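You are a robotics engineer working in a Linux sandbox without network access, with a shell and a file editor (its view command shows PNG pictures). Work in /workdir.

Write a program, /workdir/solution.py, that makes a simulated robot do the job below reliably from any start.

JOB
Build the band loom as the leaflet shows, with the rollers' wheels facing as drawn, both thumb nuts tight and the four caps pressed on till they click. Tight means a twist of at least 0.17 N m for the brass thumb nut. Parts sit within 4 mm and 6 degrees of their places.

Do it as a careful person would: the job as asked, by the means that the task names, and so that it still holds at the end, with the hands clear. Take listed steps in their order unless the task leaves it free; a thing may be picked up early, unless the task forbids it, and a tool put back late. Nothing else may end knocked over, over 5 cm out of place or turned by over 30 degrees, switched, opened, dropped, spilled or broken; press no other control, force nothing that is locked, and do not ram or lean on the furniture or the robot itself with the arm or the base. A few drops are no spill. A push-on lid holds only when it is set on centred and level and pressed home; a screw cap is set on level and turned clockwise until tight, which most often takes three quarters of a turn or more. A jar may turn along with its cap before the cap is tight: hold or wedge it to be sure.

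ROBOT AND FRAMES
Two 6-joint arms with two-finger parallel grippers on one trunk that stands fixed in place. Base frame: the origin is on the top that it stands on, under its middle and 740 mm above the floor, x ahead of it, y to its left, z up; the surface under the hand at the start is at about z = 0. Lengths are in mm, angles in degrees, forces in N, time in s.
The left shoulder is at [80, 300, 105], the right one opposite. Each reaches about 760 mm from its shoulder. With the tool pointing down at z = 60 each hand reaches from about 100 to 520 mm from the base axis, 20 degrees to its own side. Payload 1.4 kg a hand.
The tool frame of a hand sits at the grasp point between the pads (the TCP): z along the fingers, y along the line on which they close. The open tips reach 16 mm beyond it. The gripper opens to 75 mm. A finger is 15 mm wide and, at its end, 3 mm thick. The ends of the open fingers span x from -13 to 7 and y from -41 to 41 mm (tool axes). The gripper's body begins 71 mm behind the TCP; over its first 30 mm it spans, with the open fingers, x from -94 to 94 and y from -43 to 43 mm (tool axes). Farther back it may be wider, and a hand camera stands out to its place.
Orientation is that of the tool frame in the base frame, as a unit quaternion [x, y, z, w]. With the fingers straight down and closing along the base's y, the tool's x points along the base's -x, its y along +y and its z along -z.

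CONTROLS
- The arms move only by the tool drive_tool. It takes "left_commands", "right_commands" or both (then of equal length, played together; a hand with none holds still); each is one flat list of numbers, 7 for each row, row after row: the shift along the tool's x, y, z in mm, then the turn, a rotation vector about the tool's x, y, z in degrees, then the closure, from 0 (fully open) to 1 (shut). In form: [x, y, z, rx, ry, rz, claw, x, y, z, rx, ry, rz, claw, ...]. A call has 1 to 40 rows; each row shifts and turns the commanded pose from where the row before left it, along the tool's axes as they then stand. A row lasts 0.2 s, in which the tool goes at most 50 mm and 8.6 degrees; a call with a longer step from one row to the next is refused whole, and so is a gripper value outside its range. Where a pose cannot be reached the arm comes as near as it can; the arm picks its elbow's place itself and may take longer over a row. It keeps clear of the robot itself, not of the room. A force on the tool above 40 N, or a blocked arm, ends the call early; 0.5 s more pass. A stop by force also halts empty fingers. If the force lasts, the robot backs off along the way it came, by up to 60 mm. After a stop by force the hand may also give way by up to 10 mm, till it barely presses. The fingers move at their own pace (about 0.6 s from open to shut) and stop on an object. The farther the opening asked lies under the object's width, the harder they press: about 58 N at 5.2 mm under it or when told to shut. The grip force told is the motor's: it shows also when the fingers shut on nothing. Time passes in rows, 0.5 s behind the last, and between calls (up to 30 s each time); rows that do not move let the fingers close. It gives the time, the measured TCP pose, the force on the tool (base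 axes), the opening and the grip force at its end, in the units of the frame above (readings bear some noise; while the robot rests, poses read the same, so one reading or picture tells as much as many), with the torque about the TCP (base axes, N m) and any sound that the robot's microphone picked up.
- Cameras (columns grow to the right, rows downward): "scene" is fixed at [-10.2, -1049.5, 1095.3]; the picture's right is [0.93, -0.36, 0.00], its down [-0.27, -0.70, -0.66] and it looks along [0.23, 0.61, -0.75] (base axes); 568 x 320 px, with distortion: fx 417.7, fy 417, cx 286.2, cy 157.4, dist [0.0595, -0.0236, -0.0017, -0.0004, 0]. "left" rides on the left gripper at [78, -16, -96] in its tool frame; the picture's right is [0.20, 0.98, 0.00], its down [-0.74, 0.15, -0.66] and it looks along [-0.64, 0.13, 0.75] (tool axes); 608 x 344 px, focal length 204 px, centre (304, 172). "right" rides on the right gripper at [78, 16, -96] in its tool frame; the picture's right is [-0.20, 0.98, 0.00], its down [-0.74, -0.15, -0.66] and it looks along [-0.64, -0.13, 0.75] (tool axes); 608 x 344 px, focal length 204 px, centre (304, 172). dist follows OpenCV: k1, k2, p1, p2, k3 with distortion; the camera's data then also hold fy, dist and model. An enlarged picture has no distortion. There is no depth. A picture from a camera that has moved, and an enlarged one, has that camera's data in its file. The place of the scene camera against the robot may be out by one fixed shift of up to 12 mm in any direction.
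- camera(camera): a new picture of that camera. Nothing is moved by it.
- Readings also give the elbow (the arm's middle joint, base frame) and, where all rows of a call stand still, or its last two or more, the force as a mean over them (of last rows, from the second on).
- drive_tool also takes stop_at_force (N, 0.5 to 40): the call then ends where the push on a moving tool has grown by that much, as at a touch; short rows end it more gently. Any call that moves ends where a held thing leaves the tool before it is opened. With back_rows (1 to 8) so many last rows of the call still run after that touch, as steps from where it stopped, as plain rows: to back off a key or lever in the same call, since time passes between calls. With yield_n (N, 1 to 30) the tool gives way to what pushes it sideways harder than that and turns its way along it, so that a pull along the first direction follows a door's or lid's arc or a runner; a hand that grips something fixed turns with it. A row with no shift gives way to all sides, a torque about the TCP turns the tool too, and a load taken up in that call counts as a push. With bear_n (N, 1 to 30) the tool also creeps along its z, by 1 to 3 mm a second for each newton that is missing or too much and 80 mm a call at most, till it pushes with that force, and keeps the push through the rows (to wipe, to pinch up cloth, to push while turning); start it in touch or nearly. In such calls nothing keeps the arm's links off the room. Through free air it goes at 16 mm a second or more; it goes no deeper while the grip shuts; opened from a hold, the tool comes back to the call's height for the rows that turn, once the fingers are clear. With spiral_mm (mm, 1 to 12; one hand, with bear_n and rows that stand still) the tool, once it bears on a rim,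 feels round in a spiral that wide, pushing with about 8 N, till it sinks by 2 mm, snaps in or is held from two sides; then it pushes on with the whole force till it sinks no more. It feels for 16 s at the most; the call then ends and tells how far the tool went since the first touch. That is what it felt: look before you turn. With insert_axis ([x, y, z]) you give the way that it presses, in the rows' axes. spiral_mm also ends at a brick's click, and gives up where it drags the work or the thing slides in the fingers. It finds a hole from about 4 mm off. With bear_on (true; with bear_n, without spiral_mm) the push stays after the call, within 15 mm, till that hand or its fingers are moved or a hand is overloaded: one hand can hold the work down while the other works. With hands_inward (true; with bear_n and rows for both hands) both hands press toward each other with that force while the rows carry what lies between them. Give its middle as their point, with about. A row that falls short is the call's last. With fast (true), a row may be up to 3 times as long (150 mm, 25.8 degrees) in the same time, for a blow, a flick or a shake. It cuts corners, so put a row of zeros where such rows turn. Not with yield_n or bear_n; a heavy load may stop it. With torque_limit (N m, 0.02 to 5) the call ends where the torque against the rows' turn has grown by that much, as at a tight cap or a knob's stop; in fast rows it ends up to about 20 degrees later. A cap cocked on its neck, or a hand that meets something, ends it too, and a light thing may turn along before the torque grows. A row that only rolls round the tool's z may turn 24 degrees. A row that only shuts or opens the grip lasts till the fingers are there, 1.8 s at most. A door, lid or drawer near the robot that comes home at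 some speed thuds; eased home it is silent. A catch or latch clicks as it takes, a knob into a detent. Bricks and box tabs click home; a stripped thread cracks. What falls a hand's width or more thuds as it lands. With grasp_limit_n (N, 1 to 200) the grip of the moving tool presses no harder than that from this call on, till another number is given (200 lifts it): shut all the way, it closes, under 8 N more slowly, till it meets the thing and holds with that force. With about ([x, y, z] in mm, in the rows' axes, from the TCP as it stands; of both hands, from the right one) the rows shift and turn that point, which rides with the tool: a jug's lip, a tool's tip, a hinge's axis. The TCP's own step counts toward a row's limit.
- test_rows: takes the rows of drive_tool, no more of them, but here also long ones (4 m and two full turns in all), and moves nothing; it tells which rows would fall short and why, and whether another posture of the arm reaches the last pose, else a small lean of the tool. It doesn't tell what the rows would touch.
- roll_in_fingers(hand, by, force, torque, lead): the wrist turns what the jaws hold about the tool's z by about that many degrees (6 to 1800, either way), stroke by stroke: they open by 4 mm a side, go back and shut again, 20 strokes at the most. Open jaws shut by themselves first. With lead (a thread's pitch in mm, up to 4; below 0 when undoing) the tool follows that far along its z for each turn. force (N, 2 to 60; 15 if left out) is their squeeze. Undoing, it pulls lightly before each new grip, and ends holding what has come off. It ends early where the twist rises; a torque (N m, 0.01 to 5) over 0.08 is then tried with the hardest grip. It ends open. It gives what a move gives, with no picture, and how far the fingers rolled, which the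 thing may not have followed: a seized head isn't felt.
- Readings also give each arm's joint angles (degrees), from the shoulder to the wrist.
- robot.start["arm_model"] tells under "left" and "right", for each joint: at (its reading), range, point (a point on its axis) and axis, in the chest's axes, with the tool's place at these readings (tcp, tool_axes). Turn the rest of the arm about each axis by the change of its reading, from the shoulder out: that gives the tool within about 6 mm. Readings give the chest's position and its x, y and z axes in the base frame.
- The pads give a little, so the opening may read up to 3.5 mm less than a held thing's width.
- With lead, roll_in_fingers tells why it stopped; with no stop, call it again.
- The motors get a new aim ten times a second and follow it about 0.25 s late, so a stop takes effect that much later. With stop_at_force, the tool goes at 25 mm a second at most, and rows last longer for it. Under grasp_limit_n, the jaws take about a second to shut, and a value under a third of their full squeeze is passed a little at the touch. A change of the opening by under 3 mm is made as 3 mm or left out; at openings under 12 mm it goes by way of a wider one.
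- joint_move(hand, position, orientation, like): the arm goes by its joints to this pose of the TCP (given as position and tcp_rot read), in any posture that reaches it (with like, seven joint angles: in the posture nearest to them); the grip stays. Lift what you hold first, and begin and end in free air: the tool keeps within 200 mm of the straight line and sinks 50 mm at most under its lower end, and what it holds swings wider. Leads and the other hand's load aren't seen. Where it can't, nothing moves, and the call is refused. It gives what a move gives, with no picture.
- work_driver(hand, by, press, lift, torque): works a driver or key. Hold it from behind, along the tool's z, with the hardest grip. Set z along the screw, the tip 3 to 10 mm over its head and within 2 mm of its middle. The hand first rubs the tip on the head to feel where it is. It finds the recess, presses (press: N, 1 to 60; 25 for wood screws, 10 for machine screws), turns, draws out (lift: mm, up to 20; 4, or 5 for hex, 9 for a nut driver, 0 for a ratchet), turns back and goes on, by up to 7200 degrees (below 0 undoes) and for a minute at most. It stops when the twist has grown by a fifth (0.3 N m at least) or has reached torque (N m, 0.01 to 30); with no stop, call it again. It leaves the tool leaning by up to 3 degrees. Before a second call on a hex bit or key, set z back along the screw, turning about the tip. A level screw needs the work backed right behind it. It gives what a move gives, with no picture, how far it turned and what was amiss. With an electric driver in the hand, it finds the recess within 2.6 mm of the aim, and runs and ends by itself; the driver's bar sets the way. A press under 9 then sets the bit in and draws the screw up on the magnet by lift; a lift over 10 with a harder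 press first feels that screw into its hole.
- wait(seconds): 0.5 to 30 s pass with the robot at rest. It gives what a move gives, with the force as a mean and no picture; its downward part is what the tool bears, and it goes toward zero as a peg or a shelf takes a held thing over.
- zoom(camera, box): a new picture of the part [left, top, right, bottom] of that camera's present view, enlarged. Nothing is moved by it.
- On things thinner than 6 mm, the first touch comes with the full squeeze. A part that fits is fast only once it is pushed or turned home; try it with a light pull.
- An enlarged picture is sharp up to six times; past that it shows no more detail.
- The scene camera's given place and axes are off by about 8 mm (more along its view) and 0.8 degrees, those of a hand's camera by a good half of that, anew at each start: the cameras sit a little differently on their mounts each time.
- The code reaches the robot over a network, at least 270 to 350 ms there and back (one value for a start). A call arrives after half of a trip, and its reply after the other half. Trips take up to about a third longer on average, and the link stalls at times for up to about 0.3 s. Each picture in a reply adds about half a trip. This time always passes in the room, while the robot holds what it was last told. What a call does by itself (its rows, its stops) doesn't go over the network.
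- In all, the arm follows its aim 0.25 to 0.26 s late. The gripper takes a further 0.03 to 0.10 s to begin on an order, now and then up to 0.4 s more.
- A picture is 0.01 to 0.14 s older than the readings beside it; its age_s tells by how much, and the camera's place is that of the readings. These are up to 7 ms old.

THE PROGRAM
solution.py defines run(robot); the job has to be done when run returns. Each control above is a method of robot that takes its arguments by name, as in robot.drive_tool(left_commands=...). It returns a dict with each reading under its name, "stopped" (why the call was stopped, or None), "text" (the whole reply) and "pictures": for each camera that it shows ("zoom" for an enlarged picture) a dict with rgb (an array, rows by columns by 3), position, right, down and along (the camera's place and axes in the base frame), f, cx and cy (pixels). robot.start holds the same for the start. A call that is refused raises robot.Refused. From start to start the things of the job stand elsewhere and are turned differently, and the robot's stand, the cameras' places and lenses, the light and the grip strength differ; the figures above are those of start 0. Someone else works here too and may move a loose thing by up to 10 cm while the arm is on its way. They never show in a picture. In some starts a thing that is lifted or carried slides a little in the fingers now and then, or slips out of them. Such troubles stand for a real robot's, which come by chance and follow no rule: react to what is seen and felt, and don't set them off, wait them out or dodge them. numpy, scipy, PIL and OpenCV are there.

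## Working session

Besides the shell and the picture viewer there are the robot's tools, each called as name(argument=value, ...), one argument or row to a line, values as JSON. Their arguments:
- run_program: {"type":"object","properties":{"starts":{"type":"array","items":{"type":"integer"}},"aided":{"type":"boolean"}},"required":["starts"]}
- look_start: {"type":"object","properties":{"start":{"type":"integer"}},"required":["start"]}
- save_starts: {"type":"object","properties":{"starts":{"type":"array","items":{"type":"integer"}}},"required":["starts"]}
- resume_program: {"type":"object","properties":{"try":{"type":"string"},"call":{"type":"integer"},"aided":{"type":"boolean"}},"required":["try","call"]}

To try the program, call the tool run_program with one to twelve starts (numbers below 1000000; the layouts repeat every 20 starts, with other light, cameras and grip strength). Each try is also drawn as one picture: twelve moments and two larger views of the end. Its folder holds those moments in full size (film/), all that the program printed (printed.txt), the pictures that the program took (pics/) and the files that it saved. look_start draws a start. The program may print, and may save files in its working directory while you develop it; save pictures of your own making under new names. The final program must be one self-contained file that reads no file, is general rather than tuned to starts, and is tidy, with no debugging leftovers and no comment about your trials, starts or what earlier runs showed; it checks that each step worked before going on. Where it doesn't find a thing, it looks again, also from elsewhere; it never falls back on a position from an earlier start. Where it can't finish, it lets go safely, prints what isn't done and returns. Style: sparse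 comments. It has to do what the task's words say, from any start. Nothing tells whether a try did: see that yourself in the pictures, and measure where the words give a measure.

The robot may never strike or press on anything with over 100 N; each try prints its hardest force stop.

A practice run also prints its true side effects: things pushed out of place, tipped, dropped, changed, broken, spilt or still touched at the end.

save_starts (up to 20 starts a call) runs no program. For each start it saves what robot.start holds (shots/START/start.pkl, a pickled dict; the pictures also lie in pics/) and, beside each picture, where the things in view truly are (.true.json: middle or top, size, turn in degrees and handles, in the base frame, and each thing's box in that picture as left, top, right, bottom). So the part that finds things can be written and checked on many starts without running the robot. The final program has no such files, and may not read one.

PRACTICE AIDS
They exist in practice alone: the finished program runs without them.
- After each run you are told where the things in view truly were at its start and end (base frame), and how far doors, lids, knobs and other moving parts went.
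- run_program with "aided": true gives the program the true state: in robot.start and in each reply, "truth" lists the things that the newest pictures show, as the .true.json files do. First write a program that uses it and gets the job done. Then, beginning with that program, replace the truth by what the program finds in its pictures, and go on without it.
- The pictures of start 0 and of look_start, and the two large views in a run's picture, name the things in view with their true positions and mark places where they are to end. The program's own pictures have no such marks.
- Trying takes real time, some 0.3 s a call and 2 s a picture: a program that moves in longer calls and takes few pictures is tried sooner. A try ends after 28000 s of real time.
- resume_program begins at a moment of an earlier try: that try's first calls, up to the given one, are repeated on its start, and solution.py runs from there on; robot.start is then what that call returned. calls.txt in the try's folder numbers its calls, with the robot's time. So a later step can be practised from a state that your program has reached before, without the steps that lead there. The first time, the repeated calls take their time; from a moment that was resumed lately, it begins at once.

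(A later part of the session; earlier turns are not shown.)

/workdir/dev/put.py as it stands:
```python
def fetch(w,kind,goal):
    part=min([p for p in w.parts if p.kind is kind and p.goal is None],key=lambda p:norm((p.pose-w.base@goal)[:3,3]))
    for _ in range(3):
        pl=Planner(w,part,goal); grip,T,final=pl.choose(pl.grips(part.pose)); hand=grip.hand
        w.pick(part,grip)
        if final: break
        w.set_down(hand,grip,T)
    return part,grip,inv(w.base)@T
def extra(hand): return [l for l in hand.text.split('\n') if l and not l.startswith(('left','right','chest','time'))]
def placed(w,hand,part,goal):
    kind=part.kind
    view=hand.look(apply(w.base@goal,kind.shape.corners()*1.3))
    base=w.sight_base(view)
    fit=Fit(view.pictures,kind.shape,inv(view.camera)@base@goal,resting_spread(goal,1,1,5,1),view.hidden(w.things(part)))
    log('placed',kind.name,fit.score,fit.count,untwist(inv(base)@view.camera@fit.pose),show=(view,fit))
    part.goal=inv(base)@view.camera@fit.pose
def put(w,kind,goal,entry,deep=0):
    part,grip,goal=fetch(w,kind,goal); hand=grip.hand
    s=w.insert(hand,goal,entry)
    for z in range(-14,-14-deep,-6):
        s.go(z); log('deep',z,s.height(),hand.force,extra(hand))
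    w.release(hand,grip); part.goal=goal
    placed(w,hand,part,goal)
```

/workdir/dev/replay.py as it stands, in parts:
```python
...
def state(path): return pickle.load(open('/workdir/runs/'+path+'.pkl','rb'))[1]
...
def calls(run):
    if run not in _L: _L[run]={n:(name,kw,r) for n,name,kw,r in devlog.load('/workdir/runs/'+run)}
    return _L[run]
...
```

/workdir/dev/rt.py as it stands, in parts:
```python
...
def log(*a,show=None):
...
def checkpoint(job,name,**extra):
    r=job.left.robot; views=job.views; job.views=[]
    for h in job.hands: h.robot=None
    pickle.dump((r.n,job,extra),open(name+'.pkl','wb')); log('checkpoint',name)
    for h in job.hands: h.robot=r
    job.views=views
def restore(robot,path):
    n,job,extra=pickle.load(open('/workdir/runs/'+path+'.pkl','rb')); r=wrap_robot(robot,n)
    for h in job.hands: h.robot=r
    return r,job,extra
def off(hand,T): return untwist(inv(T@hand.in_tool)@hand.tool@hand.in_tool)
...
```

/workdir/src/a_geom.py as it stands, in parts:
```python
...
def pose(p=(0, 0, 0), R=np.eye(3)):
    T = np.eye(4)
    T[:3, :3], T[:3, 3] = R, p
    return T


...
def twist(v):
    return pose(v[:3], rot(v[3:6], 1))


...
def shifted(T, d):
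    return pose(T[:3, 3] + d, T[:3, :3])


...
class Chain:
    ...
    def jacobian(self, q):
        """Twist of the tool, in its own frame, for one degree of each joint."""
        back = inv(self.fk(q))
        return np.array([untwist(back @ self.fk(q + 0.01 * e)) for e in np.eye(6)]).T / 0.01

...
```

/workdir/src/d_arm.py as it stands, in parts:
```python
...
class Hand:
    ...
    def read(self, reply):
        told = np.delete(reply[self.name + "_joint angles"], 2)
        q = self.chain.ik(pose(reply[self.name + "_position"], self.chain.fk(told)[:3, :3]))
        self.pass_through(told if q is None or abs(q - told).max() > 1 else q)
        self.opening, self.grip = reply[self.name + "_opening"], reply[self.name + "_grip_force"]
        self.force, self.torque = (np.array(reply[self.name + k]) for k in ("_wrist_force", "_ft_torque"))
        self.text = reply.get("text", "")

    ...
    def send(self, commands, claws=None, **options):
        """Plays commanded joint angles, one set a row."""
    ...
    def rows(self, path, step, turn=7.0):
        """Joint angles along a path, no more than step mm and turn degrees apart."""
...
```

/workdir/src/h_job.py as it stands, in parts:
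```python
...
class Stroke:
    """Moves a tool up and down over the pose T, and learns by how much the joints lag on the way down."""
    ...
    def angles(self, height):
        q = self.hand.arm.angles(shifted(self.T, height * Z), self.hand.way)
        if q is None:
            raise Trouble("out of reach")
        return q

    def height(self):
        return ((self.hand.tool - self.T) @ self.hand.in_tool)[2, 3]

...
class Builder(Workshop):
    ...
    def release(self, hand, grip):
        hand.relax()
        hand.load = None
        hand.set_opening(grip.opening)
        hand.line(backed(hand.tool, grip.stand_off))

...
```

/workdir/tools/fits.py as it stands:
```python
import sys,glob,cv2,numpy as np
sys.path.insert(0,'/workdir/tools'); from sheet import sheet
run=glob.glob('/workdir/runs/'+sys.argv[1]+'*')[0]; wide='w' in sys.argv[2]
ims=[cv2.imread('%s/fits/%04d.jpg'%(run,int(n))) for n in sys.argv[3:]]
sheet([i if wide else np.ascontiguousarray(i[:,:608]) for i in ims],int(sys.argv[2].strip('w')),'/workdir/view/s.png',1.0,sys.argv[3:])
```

resume_program(
  try="runs/024_start9",
  call=339,
)

```text
start 9: the program ran to its end; ended at 697 s after 139 calls; force stops 0; side effects: none; picture: runs/025_start9/film.png
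truly, at the start (base frame, mm): notched loom post middle [262.0, 266.0, 54.0], turned -92.0 degrees; notched loom post middle [327.0, 264.0, 54.0], turned -92.0 degrees; notched loom post middle [259.0, 184.0, 54.0], turned -92.0 degrees; green cloth roller middle [316.0, -336.0, 30.0], turned -89.0 degrees; red warp roller middle [317.0, -408.0, 30.0], turned -89.0 degrees; white warp comb middle [433.0, 171.0, 47.0], turned -92.0 degrees; orange card pack middle [427.0, 255.0, 37.0], turned -92.0 degrees; brown clamp bar middle [324.0, -510.0, 6.0], turned 129.0 degrees; black post cap middle [182.0, -102.0, 10.0], turned 143.0 degrees; black post cap middle [221.0, -36.0, 10.0], turned -115.0 degrees; black post cap middle [508.0, -82.0, 10.0], turned -157.0 degrees; black post cap middle [479.0, -220.0, 10.0], turned 112.0 degrees; brass thumb nut middle [467.0, -134.0, 7.0], turned -159.0 degrees; brass thumb nut middle [478.0, -510.0, 7.0], turned 5.0 degrees; blue parts rack middle [365.0, 221.0, 10.0], turned -92.0 degrees; blue parts board middle [373.0, -371.0, 16.0], turned -89.0 degrees
truly, at the end (base frame, mm): notched loom post middle [286.0, -225.0, 55.0], turned -90.0 degrees; notched loom post middle [378.0, -225.0, 55.0], turned -90.0 degrees; notched loom post middle [378.0, 45.0, 55.0], turned -90.0 degrees; green cloth roller middle [327.0, 45.0, 67.0], turned -90.0 degrees; red warp roller middle [328.0, -225.0, 67.0], turned -90.0 degrees; white warp comb middle [332.0, -164.0, 48.0], turned -90.0 degrees; orange card pack middle [332.0, -98.0, 38.0], turned -90.0 degrees; brown clamp bar middle [332.0, -24.0, 73.0], turned 90.0 degrees; black post cap middle [182.0, -102.0, 10.0], turned 143.0 degrees; black post cap middle [508.0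, -82.0, 10.0], turned -157.0 degrees; black post cap middle [479.0, -220.0, 10.0], turned 112.0 degrees; brass thumb nut middle [467.0, -134.0, 7.0], turned -159.0 degrees; brass thumb nut middle [478.0, -510.0, 7.0], turned 5.0 degrees; loom base middle [332.0, -90.0, 44.0], turned -90.0 degrees; blue parts board middle [373.0, -371.0, 16.0], turned -89.0 degrees; teal kit box left side middle [251.0, -657.0, 2.0], turned to 0.0 degrees (shut 90.0, open 0.0)
truly, parts that move: teal kit box left side turns from 90 (shut) to 0 (open) degrees: 0 at the start, 0 to 0 on the way, 0 at the end
```

```bash
cd /workdir && grep -v -E "^[0-9]+ (load|arrived|settled|part)" runs/025*/log.txt | cut -c1-170
```

```text
339 plan cap right final 2.7 tilt 16 w 22
353 shut 21.6 55.3 [ 0.51 -0.44 -0.3   0.01 -0.08 -0.29]
360 sight right 0.95 304 [ 0.78  0.22 -0.01 -0.04 -0.1  -0.16]
360 off [ 2.21 -1.52 34.15 -0.29 -0.4   0.42]
363 sight right 0.91 350 [ 0.27  0.12  0.65 -0.02 -0.07  0.01]
363 off [ 0.67 -0.32  8.77  0.52  0.79  0.1 ]
363 steer 8.77 miss 0.62
364   sink 8.77 2.6 1.19 [2.6 3.6 4.5]
365   sink 2.6 2.12 1.14 [2.4 2.6 6.5]
365 sunk 2.12
368 sight right 0.91 346 [-0.06 -0.34  0.42 -0.12  0.06 -0.12]
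368 off [ 0.32  0.05 10.98 -0.49 -0.5   0.24]
368 steer 10.98 miss 0.46
369   sink 10.98 1.88 1.59 [1.6 1.6 3.7]
370   sink 1.88 1.33 1.29 [2.8 3.1 8.1]
370 sunk 1.33
370 checkpoint capon
371 deep -12 1.23 1.26 [1.5 0.8 8.1] [-0.03  0.07  0.06] []
373 sight right 0.89 369 [-0.29  0.4  -0.5  -0.08 -0.01  0.12]
373 off [-0.26  0.24  2.73 -0.9  -1.12 -0.08]
374 deep -16 0.83 1.18 [1.9 2.1 9.5] [-0.02  0.08  0.07] []
375 deep -20 0.54 0.88 [ 1.8  1.1 11.9] [-0.06  0.05  0.05] []
376 deep -24 -2.03 1.59 [ 1.8  0.8 12.7] [-0.21  0.09  0.01] []
378 sight right 0.95 375 [-0.46 -0.29 -1.28 -0.23  0.04  0.12]
378 off [-1.05 -0.02  0.18 -1.49 -1.51 -0.4 ]
379 deep -28 -2.23 1.4 [ 0.8  0.1 13.2] [-0.25  0.11  0.02] []
380 deep -32 -2.43 1.32 [ 0.8 -0.1 15.9] [-0.3   0.1   0.06] []
381 deep -36 -2.51 1.17 [ 0.7 -0.7 17.3] [-0.28  0.12  0.05] []
383 sight right 0.94 371 [-0.43  0.11 -1.86 -0.27 -0.01  0.14]
383 off [-1.04 -0.24  0.4  -2.26 -2.51 -0.59]
384 deep -40 -2.8 1.08 [ 0.3 -1.4 18.5] [-0.33  0.12  0.05] []
385 deep -44 -2.88 0.95 [-0.6 -0.9 19.2] [-0.36  0.13  0.08] []
386 deep -48 -2.88 0.67 [-1.  -3.4 20.7] [-0.36  0.1   0.05] []
388 sight right 0.92 373 [-0.23 -0.12 -2.67 -0.53  0.07  0.07]
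388 off [-0.95 -0.61  0.33 -3.12 -3.   -0.73]
393 sight right 0.89 370 [ 1.1   0.51  0.48 -0.05 -0.08  0.07]
393 placed cap 0.98 100 [-134.5   -45.67  102.16    1.36   -0.97 -179.33]
393 checkpoint cap
393 plan comb left final 2.7 tilt 48 w 8
409 shut 7.2 56.4 [ 0.8  -0.12  0.08  0.01  0.24  0.1 ]
416 sight left 0.83 617 [-0.18  0.11 -1.53  0.56 -0.12 -0.13]
416 off [-0.85  0.93 42.3  -1.01 -0.13 -0.26]
419 sight left 0.83 546 [-0.11 -0.37 -0.72  0.32 -0.04  0.01]
419 off [-2.98 -0.46 17.22 -0.54  0.91 -0.17]
419 steer 17.22 miss 3.86
422 sight left 0.84 516 [-0.04 -0.19 -0.34  0.24  0.09 -0.04]
422 off [ 0.21  0.97 19.32 -0.    0.08 -0.22]
422 steer 19.33 miss 0.97
423   sink 19.33 16.28 1.72 [ 1.8 -5.9  4.2]
424   sink 16.28 16.11 2.33 [ 1.3 -5.8  3.9]
424 sunk 16.11
427 sight left 0.82 553 [ 0.15 -0.14 -0.53  0.08  0.13 -0.03]
427 off [-2.1   0.71 25.26  0.84  0.05  0.19]
427 steer 25.26 miss 2.55
430 sight left 0.81 526 [-0.69 -0.08 -0.55  0.14  0.18  0.  ]
430 off [ 0.39  0.48 27.18  0.57 -0.39  0.16]
430 steer 27.18 miss 1.06
431   sink 27.18 16.37 0.56 [ 1.7 -5.6  2.5]
432   sink 16.37 6.47 0.47 [ 0.3 -3.5  0.1]
433   sink 6.47 -0.74 0.44 [ 1.6 -6.2  3.4]
434   sink -0.74 -0.96 0.36 [ 1.3 -6.4  5.2]
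434 sunk -0.96
435 deep -14 -1.08 [-0.8 -5.2  6.3] []
436 deep -20 -1.47 [ 0.2 -5.3  8.5] []
441 sight left 0.79 850 [ 0.23 -0.12 -0.26  0.12  0.11 -0.13]
441 placed comb 0.97 40 [74.18 -0.   45.32  0.21 -0.24  0.09]
441 checkpoint comb
441 plan card pack left final 3.7 tilt 16 w 12
455 shut 11.1 56.2 [ 0.1  -0.4   0.57  0.09  0.03 -0.27]
462 sight left 0.92 233 [ 0.06  0.24 -0.41 -0.09  0.26 -0.33]
462 off [-2.11 -1.06 43.85  0.02 -0.12  0.48]
465 sight left 0.91 270 [ 0.32  0.76 -0.1  -0.06  0.01 -0.1 ]
465 off [-3.25 -1.99 18.12 -0.69  0.77  0.51]
465 steer 18.13 miss 4.47
468 sight left 0.89 247 [-0.07 -0.07 -0.17  0.01  0.07  0.03]
468 off [-0.43  0.32 23.5  -0.2  -0.11  0.12]
468 steer 23.5 miss 0.45
469   sink 23.5 9.72 0.75 [ 4.6 -5.1  2.2]
470   sink 9.72 -0.46 0.55 [ 4.  -4.6  3.3]
471   sink -0.46 -0.97 0.54 [ 4.3 -5.   4.6]
471 sunk -0.97
472 deep -14 -1.24 [ 3.9 -4.9  7.5] []
473 deep -20 -1.33 [ 3.6 -3.7  9.2] []
478 sight left 0.92 293 [-0.48  1.05  0.03  0.04 -0.04  0.16]
478 placed card pack 0.9 41 [ 7.97  0.23 35.42 -0.22  0.05  0.04]
478 checkpoint pack
```

```bash
cd /workdir && python3 - <<'EOF'
exec(open('/workdir/dev/replay.py').read())
L=calls('025_start9')
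print(L[376][2]['text']); print([k for k in L[376][2]])
for n in L:
    t=L[n][2].get('text','')
    if 'sound' in t or 'click' in t or 'thud' in t: print(n,[l for l in t.split('\n') if 'sound' in l or 'click' in l or 'thud' in l])
EOF
python3 tools/fits.py 025 1w 373 393 441 478
```

```text
time: 560.9
left_position: [228.2, 472.6, 222.1]
left_tcp_rot: [-0.376, 0.895, 0.096, 0.22]
left_wrist_force: [-0.3, -0.2, -0.4]
left_ft_torque: [0.02, 0.0, -0.02]
left_opening: 28.2
left_grip_force: 0.0
left_joint angles: [-45.5, -18.5, 0.0, 98.9, 71.8, 90.5, 0.0]
left_elbow: [15.0, 254.1, 354.9]
right_position: [282.6, 40.9, 113.5]
right_tcp_rot: [-0.675, 0.715, 0.133, 0.124]
right_wrist_force: [1.8, 0.8, 12.7]
right_ft_torque: [-0.21, 0.09, 0.01]
right_opening: 21.6
right_grip_force: 56.1
right_joint angles: [55.0, 22.1, 0.0, 80.4, 60.2, 78.1, -29.9]
right_elbow: [127.7, -201.9, 349.9]
right joints allow a turn about the tool's z of: [150.0, -90.0]
chest position: [0.0, 0.0, 105.0]
chest axes: [[1.0, 0.0, 0.0001], [0.0, 1.0, 0.0], [-0.0001, 0.0, 1.0]]
['stopped', 'text', 'time', 'left_position', 'left_tcp_rot', 'left_wrist_force', 'left_ft_torque', 'left_opening', 'left_grip_force', 'left_joint angles', 'left_elbow', 'right_position', 'right_tcp_rot', 'right_wrist_force', 'right_ft_torque', 'right_opening', 'right_grip_force', 'right_joint angles', 'right_elbow', "right joints allow a turn about the tool's z of", 'chest position', 'chest axes', 'pictures']
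```

View /workdir/view/s.png

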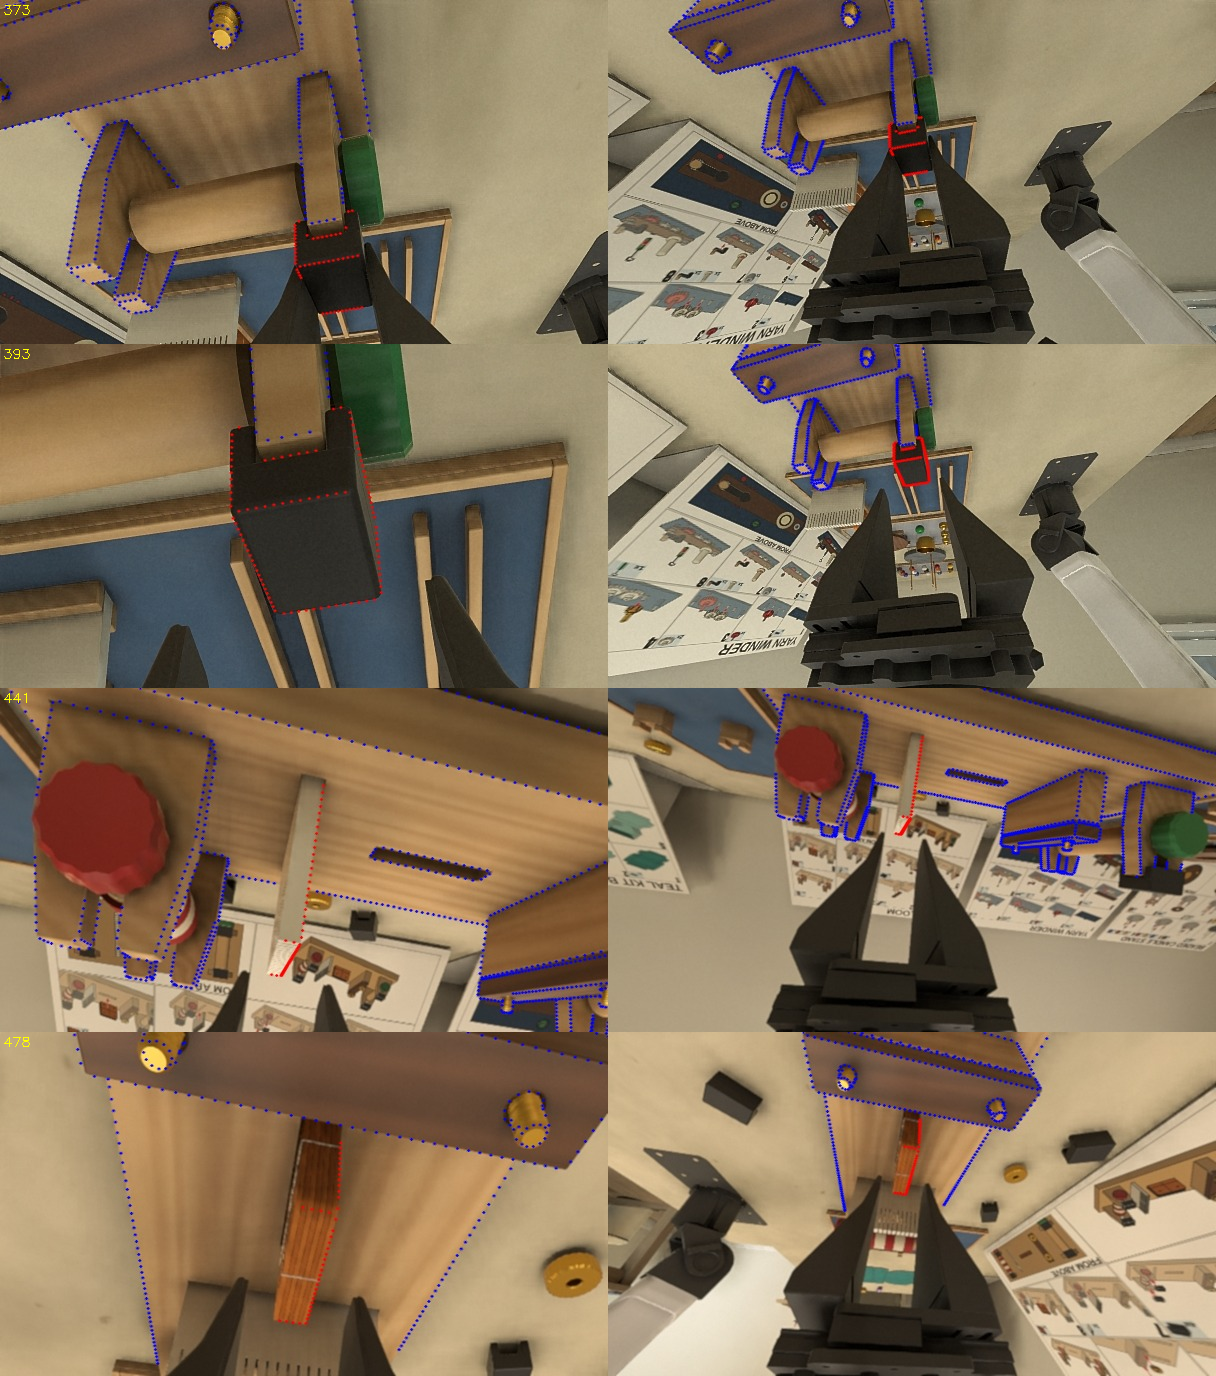

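```bash
cd /workdir && cat > dev/t27.py <<'EOF'
exec(open('/workdir/dev/replay.py').read())
w=state('021_start9/nuton')
for h in w.hands:
  D=[]
  for run in ('023_start9','024_start9','025_start9'):
    L=calls(run); T=None
    for n in sorted(L):
        name,kw,r=L[n]
        if name=='joint_move' and kw['hand']==h.name: T=pose(kw['position'],Rotation.from_quat(kw['orientation']).as_matrix()); k=0
        elif name=='drive_tool' and T is not None and h.name+'_commands' in kw:
            for row in np.reshape(kw[h.name+'_commands'],(-1,7)): T=T@twist(row[:6])
            h.read(r); c=h.chain.ik(T); R=h.chain.fk(h.q)[:3,:3]; J=h.chain.jacobian(h.q)
            Jw=np.r_[R@J[:3]/1000,np.radians(R@J[3:])]/np.radians(1)
            D.append(np.r_[c-h.q,Jw.T@np.r_[h.force,h.torque]])
  D=np.array(D); print(h.name,len(D))
  for j in range(6):
    x,y=D[:,j],-D[:,6+j]; A=np.c_[x,np.ones(len(x))]; big=abs(x)>1.2
    s=np.linalg.lstsq(A,y,rcond=None)[0]; print(j,'K',s,'res',np.std(y-A@s).round(3),'big',big.sum(),np.round(np.median(y[big]/x[big]),3) if big.any() else '', 'max',abs(x).max().round(1))
EOF
python3 dev/t27.py
```

```text
left 102
0 K [ 0.55 -0.11] res 0.449 big 0  max 1.2
1 K [0.47 0.43] res 1.036 big 4 1.723 max 1.7
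2 K [1.29 0.34] res 0.718 big 15 1.132 max 2.6
3 K [-0.58  0.11] res 0.635 big 14 -0.759 max 2.6
4 K [-0.13 -0.01] res 0.147 big 0  max 1.1
5 K [0.04 0.  ] res 0.111 big 1 -0.072 max 1.3
right 214
0 K [ 0.54 -0.04] res 0.276 big 0  max 0.9
1 K [0.85 0.23] res 1.171 big 59 0.764 max 4.8
2 K [ 1.37 -0.09] res 0.888 big 48 1.397 max 3.9
3 K [-0.22 -0.37] res 0.995 big 42 -0.057 max 4.3
4 K [0.02 0.03] res 0.137 big 0  max 1.1
5 K [ 0.08 -0.02] res 0.131 big 20 0.087 max 5.2
```

```bash
cd /workdir && cat > dev/t27.py <<'EOF'
exec(open('/workdir/dev/replay.py').read())
w=state('021_start9/nuton'); print(w.right.chain.links)
for h in w.hands:
  for run in ('023_start9','024_start9','025_start9'):
    L=calls(run); T=None
    for n in sorted(L):
        name,kw,r=L[n]
        if name=='joint_move' and kw['hand']==h.name: T=pose(kw['position'],Rotation.from_quat(kw['orientation']).as_matrix()); k=0
        elif name=='drive_tool' and T is not None and h.name+'_commands' in kw:
            for row in np.reshape(kw[h.name+'_commands'],(-1,7)): T=T@twist(row[:6])
            h.read(r); c=h.chain.ik(T); R=h.chain.fk(h.q)[:3,:3]; J=h.chain.jacobian(h.q)
            Jw=np.r_[R@J[:3]/1000,np.radians(R@J[3:])]/np.radians(1)
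            if h.force[2]>8.5: print(h.name[0],n,'F',h.force,'lag',c-h.q,'tau',-Jw.T@np.r_[h.force,h.torque],'tauF',-Jw.T@np.r_[h.force,0,0,0])
EOF
python3 dev/t27.py
```

```text
[[  20.      0.    105.  ]
 [  -0.01   -0.    264.04]
 [ 245.04    0.     60.03]
 [  -0.06   -0.    -74.08]
 [ -44.02    0.   -166.26]]
l 473 F [ 3.6 -3.7  9.2] lag [ 0.3   1.27  1.87 -2.6   0.16 -0.25] tau [ 0.45  4.19  3.46  1.15 -0.24  0.11] tauF [ 0.42  4.51  3.79  1.48 -0.13  0.16]
r 357 F [ 1.5  4.5 11.1] lag [-0.32  1.22  2.42 -2.49  0.52  0.35] tau [-0.72  3.77  3.68  0.85 -0.07  0.2 ] tauF [-0.68  3.85  3.77  0.94 -0.14  0.16]
r 376 F [ 2.1  4.8 14.8] lag [-0.34  1.94  2.62 -2.81  0.42  0.33] tau [-0.67  4.72  4.43  0.66 -0.1   0.27] tauF [-0.58  5.13  4.84  1.07 -0.33  0.2 ]
r 377 F [-0.9 -0.4  9.9] lag [-0.37  2.47  1.82 -2.32  0.32  1.97] tau [-0.43  2.96  1.74 -0.75 -0.03  0.22] tauF [-0.15  3.4   2.18 -0.31 -0.26 -0.04]
r 378 F [-1.7 -3.7  9.9] lag [-0.4   2.79  1.4  -2.03 -0.45  2.94] tau [-0.01  2.84  0.85 -1.61 -0.29  0.26] tauF [ 0.42  3.38  1.39 -1.07 -0.48 -0.15]
r 380 F [-3.7 -3.5  8.6] lag [-0.56  2.59  1.59 -2.2  -0.73  3.  ] tau [-0.61  2.49  0.37 -1.76 -0.05  0.2 ] tauF [-0.18  2.93  0.8  -1.33 -0.14 -0.22]
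r 254 F [-0.1 -1.   8.9] lag [ 0.13  0.67  1.92 -2.54 -0.4   0.44] tau [ 0.19  1.72  1.96 -0.15  0.2  -0.05] tauF [ 0.22  1.8   2.03 -0.08  0.55 -0.02]
r 297 F [3.  4.5 8.8] lag [-0.13  0.86  1.94 -2.49  0.4  -0.  ] tau [-0.11  3.58  3.53  1.26  0.18 -0.26] tauF [-0.17  3.81  3.76  1.49  0.15 -0.23]
r 332 F [ 1.5 -0.2  8.7] lag [-0.02  0.96  1.47 -1.91 -0.05 -0.06] tau [ 0.16  2.05  2.25  0.04  0.03 -0.  ] tauF [ 0.17  2.29  2.5   0.28  0.01 -0.01]
r 333 F [ 2.1  0.7 11.9] lag [ 0.06  1.42  2.32 -3.01 -0.04  0.06] tau [-0.01  2.92  3.28  0.23  0.09 -0.06] tauF [-0.03  3.14  3.51  0.46  0.17 -0.06]
r 334 F [ 2.4  0.4 16.5] lag [-0.04  2.16  2.86 -3.79 -0.04  0.04] tau [ 0.08  4.11  4.48  0.28  0.06 -0.04] tauF [ 0.08  4.35  4.71  0.52  0.16 -0.05]
r 374 F [1.9 2.1 9.5] lag [-0.03  1.8   1.91 -1.78 -0.04  0.08] tau [0.11 3.59 3.31 0.94 0.12 0.1 ] tauF [0.18 3.65 3.37 1.   0.05 0.07]
r 375 F [ 1.8  1.1 11.9] lag [-0.03  2.07  2.32 -2.16 -0.02  0.08] tau [0.32 4.51 3.79 0.81 0.02 0.09] tauF [0.37 4.59 3.87 0.89 0.   0.06]
r 376 F [ 1.8  0.8 12.7] lag [-0.03  2.28  2.36 -2.41 -0.22 -0.03] tau [ 0.43  4.68  3.83  0.63 -0.06  0.04] tauF [ 0.44  4.9   4.05  0.86 -0.02  0.06]
r 379 F [ 0.8  0.1 13.2] lag [ 0.01  2.82  2.41 -2.51 -0.14  0.04] tau [0.23 4.84 3.68 0.36 0.01 0.  ] tauF [0.25 5.1  3.95 0.62 0.06 0.02]
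r 380 F [ 0.8 -0.1 15.9] lag [ 0.    2.97  3.04 -3.2  -0.12  0.03] tau [0.24 5.85 4.4  0.39 0.01 0.04] tauF [0.3  6.15 4.7  0.69 0.07 0.02]
r 381 F [ 0.7 -0.7 17.3] lag [-0.11  3.62  2.93 -3.14 -0.22 -0.07] tau [0.34 6.4  4.72 0.36 0.   0.03] tauF [0.39 6.7  5.02 0.65 0.04 0.02]
r 384 F [ 0.3 -1.4 18.5] lag [ 0.02  4.12  3.03 -3.34 -0.22 -0.01] tau [ 0.36  6.83  4.87  0.2  -0.02  0.02] tauF [0.41 7.17 5.21 0.54 0.05 0.01]
r 385 F [-0.6 -0.9 19.2] lag [-0.01  4.5   3.34 -3.72 -0.33 -0.1 ] tau [-0.08  7.07  5.04  0.2   0.16  0.  ] tauF [-0.    7.44  5.41  0.57  0.22 -0.03]
r 386 F [-1.  -3.4 20.7] lag [ 0.04  4.75  3.87 -4.32 -0.29 -0.01] tau [ 0.37  7.69  4.97 -0.25 -0.04 -0.02] tauF [ 0.42  8.04  5.33  0.1   0.07 -0.04]
```

```bash
cd /workdir && cat > solution.py <<'EOF'
exec(open('/workdir/dev/rt.py').read()); exec(open('/workdir/dev/put.py').read())
def run(robot):
    robot,w,e=restore(robot,'025_start9/capon'); part,grip,goal,T=e['part'],e['grip'],e['goal'],e['T']; hand=grip.hand
    s=Stroke(hand,T); q0=hand.arm.angles(shifted(T,0*Z),hand.way); K=np.array([1.4,1.4,1.4,.175,.175,.175])
    R=hand.chain.fk(q0)[:3,:3]; J=R@hand.chain.jacobian(q0)[:3]/1000/np.radians(1); per=-J[2]/K; log('per N',per)
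    for f in range(8,38,3):
        hand.send(hand.rows([hand.cmd,q0+per*f],4.5,3)+[q0+per*f])
        log('press',f,s.height(),'dq',hand.q-q0,'off',off(hand,T),hand.force,hand.torque,extra(hand))
        if f%9==8: w.aim(hand,goal)
    w.release(hand,grip); part.goal=goal; placed(w,hand,part,goal); checkpoint(w,'cap')
EOF
```

```text
(no output)
```

resume_program(
  try="runs/025_start9",
  call=370,
)

```text
start 9: the program ran to its end; ended at 585 s after 23 calls; force stops 0; side effects: none; picture: runs/026_start9/film.png
truly, at the start (base frame, mm): notched loom post middle [262.0, 266.0, 54.0], turned -92.0 degrees; notched loom post middle [327.0, 264.0, 54.0], turned -92.0 degrees; notched loom post middle [259.0, 184.0, 54.0], turned -92.0 degrees; green cloth roller middle [316.0, -336.0, 30.0], turned -89.0 degrees; red warp roller middle [317.0, -408.0, 30.0], turned -89.0 degrees; white warp comb middle [433.0, 171.0, 47.0], turned -92.0 degrees; orange card pack middle [427.0, 255.0, 37.0], turned -92.0 degrees; brown clamp bar middle [324.0, -510.0, 6.0], turned 129.0 degrees; black post cap middle [182.0, -102.0, 10.0], turned 143.0 degrees; black post cap middle [221.0, -36.0, 10.0], turned -115.0 degrees; black post cap middle [508.0, -82.0, 10.0], turned -157.0 degrees; black post cap middle [479.0, -220.0, 10.0], turned 112.0 degrees; brass thumb nut middle [467.0, -134.0, 7.0], turned -159.0 degrees; brass thumb nut middle [478.0, -510.0, 7.0], turned 5.0 degrees; blue parts rack middle [365.0, 221.0, 10.0], turned -92.0 degrees; blue parts board middle [373.0, -371.0, 16.0], turned -89.0 degrees
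truly, at the end (base frame, mm): notched loom post middle [286.0, -225.0, 55.0], turned -90.0 degrees; notched loom post middle [286.0, 45.0, 55.0], turned -90.0 degrees; notched loom post middle [378.0, 45.0, 55.0], turned -90.0 degrees; green cloth roller middle [328.0, 45.0, 67.0], turned -90.0 degrees; red warp roller middle [328.0, -225.0, 67.0], turned -90.0 degrees; white warp comb middle [433.0, 171.0, 47.0], turned -92.0 degrees; orange card pack middle [427.0, 255.0, 37.0], turned -92.0 degrees; brown clamp bar middle [332.0, -24.0, 73.0], turned 90.0 degrees; black post cap middle [182.0, -102.0, 10.0], turned 143.0 degrees; black post cap middle [286.0, 45.0, 102.0], turned -90.0 degrees; brass thumb nut middle [478.0, -510.0, 7.0], turned 5.0 degrees; loom base middle [332.0, -90.0, 44.0], turned -90.0 degrees; brass dome nut middle [274.0, 485.0, 17.0], turned 90.0 degrees; brass dome nut middle [274.0, 430.0, 17.0], turned 90.0 degrees; brass candle cup middle [332.0, 465.0, 25.0], turned -90.0 degrees; brass dome nut middle [274.0, 375.0, 17.0], turned 90.0 degrees
```

```bash
cd /workdir && grep -v -E "^[0-9]+ (arrived|settled|part|sight)" runs/026*/log.txt | cut -c1-220
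```

```text
370 per N [-0.    0.28  0.2   0.16  0.07 -0.01]
371 press 8 -1.96 dq [ 0.1  -0.52  1.17 -0.45  0.28 -0.08] off [-2.6   1.58 -1.96 -0.04  0.28  0.09] [-2.3 -2.5  6. ] [ 0.   -0.01  0.  ] []
373 load 1.0 50 [ 0.12  0.   -0.19  0.05  0.13 -0.06]
373 off [-1.22  0.52  0.04 -0.13  0.2  -0.26]
374 press 11 -2.37 dq [ 0.02 -0.01  0.47  0.22  0.28 -0.06] off [-2.69  1.52 -2.37  0.21  0.72  0.03] [-0.7 -1.9  8.8] [-0.03 -0.04 -0.02] []
375 press 14 -3.06 dq [ 0.08  0.26  0.22  0.39  0.4  -0.01] off [-2.72  0.94 -3.06  0.2   0.96 -0.06] [-1.1 -0.8 13. ] [-0.05  0.01  0.01] []
376 press 17 -3.85 dq [ 0.04  0.54 -0.04  0.68  0.49 -0.04] off [-3.09  0.67 -3.85  0.26  1.29 -0.06] [-2.9 -2.7 13.4] [ 0.04 -0.05 -0.03] []
378 load 1.0 43 [-0.04  0.03 -0.05  0.03  0.04 -0.02]
378 off [-1.06 -0.   -0.48  0.14  0.83 -0.26]
379 press 20 -4.81 dq [ 0.08  0.64  0.02  0.84  0.67 -0.2 ] off [-4.2   0.63 -4.82  0.25  1.65  0.  ] [-1.1  0.8 17.8] [-0.14 -0.01  0.01] ['heard: snap']
380 press 23 -5.71 dq [ 0.06  0.59  0.28  0.71  0.69 -0.12] off [-4.66  0.92 -5.72  0.3   1.73 -0.06] [ 0.3  1.6 20.9] [-0.13 -0.08  0.01] []
381 press 26 -7.09 dq [ 0.06  0.67  0.46  0.86  0.79 -0.13] off [-5.99  1.45 -7.11  0.44  2.11 -0.08] [ 0.1 -0.1 23.8] [-0.05 -0.11  0.02] []
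383 load 0.94 48 [-0.02 -0.03  0.06  0.07  0.06 -0.07]
383 off [-1.89 -0.1  -1.1   0.01  1.21 -0.24]
384 press 29 -8.58 dq [ 0.12  0.85  0.52  0.82  0.88 -0.26] off [-6.27  1.2  -8.6   0.46  2.34  0.01] [-0.4  0.5 26.7] [-0.03 -0.11  0.01] []
385 press 32 -11.58 dq [ 0.08  1.22  0.62  0.94  0.9  -0.2 ] off [ -7.1    1.75 -11.6    0.79   2.83  -0.04] [-0.1  0.9 26.3] [-0.05 -0.16  0.01] []
386 press 35 -12.28 dq [ 0.06  1.16  0.87  0.76  0.89 -0.23] off [ -7.31   1.9  -12.3    0.79   2.83  -0.02] [-2.2 -0.1 28.7] [-0.03 -0.2   0.03] []
388 load 1.0 34 [-0.02  0.03  0.    0.02  0.1  -0.01]
388 off [-2.04 -0.03 -1.17 -0.05  1.32 -0.2 ]
393 placed cap 1.0 61 [-134.93  -45.63  100.16   -1.21   -0.16  179.87]
393 checkpoint cap
```

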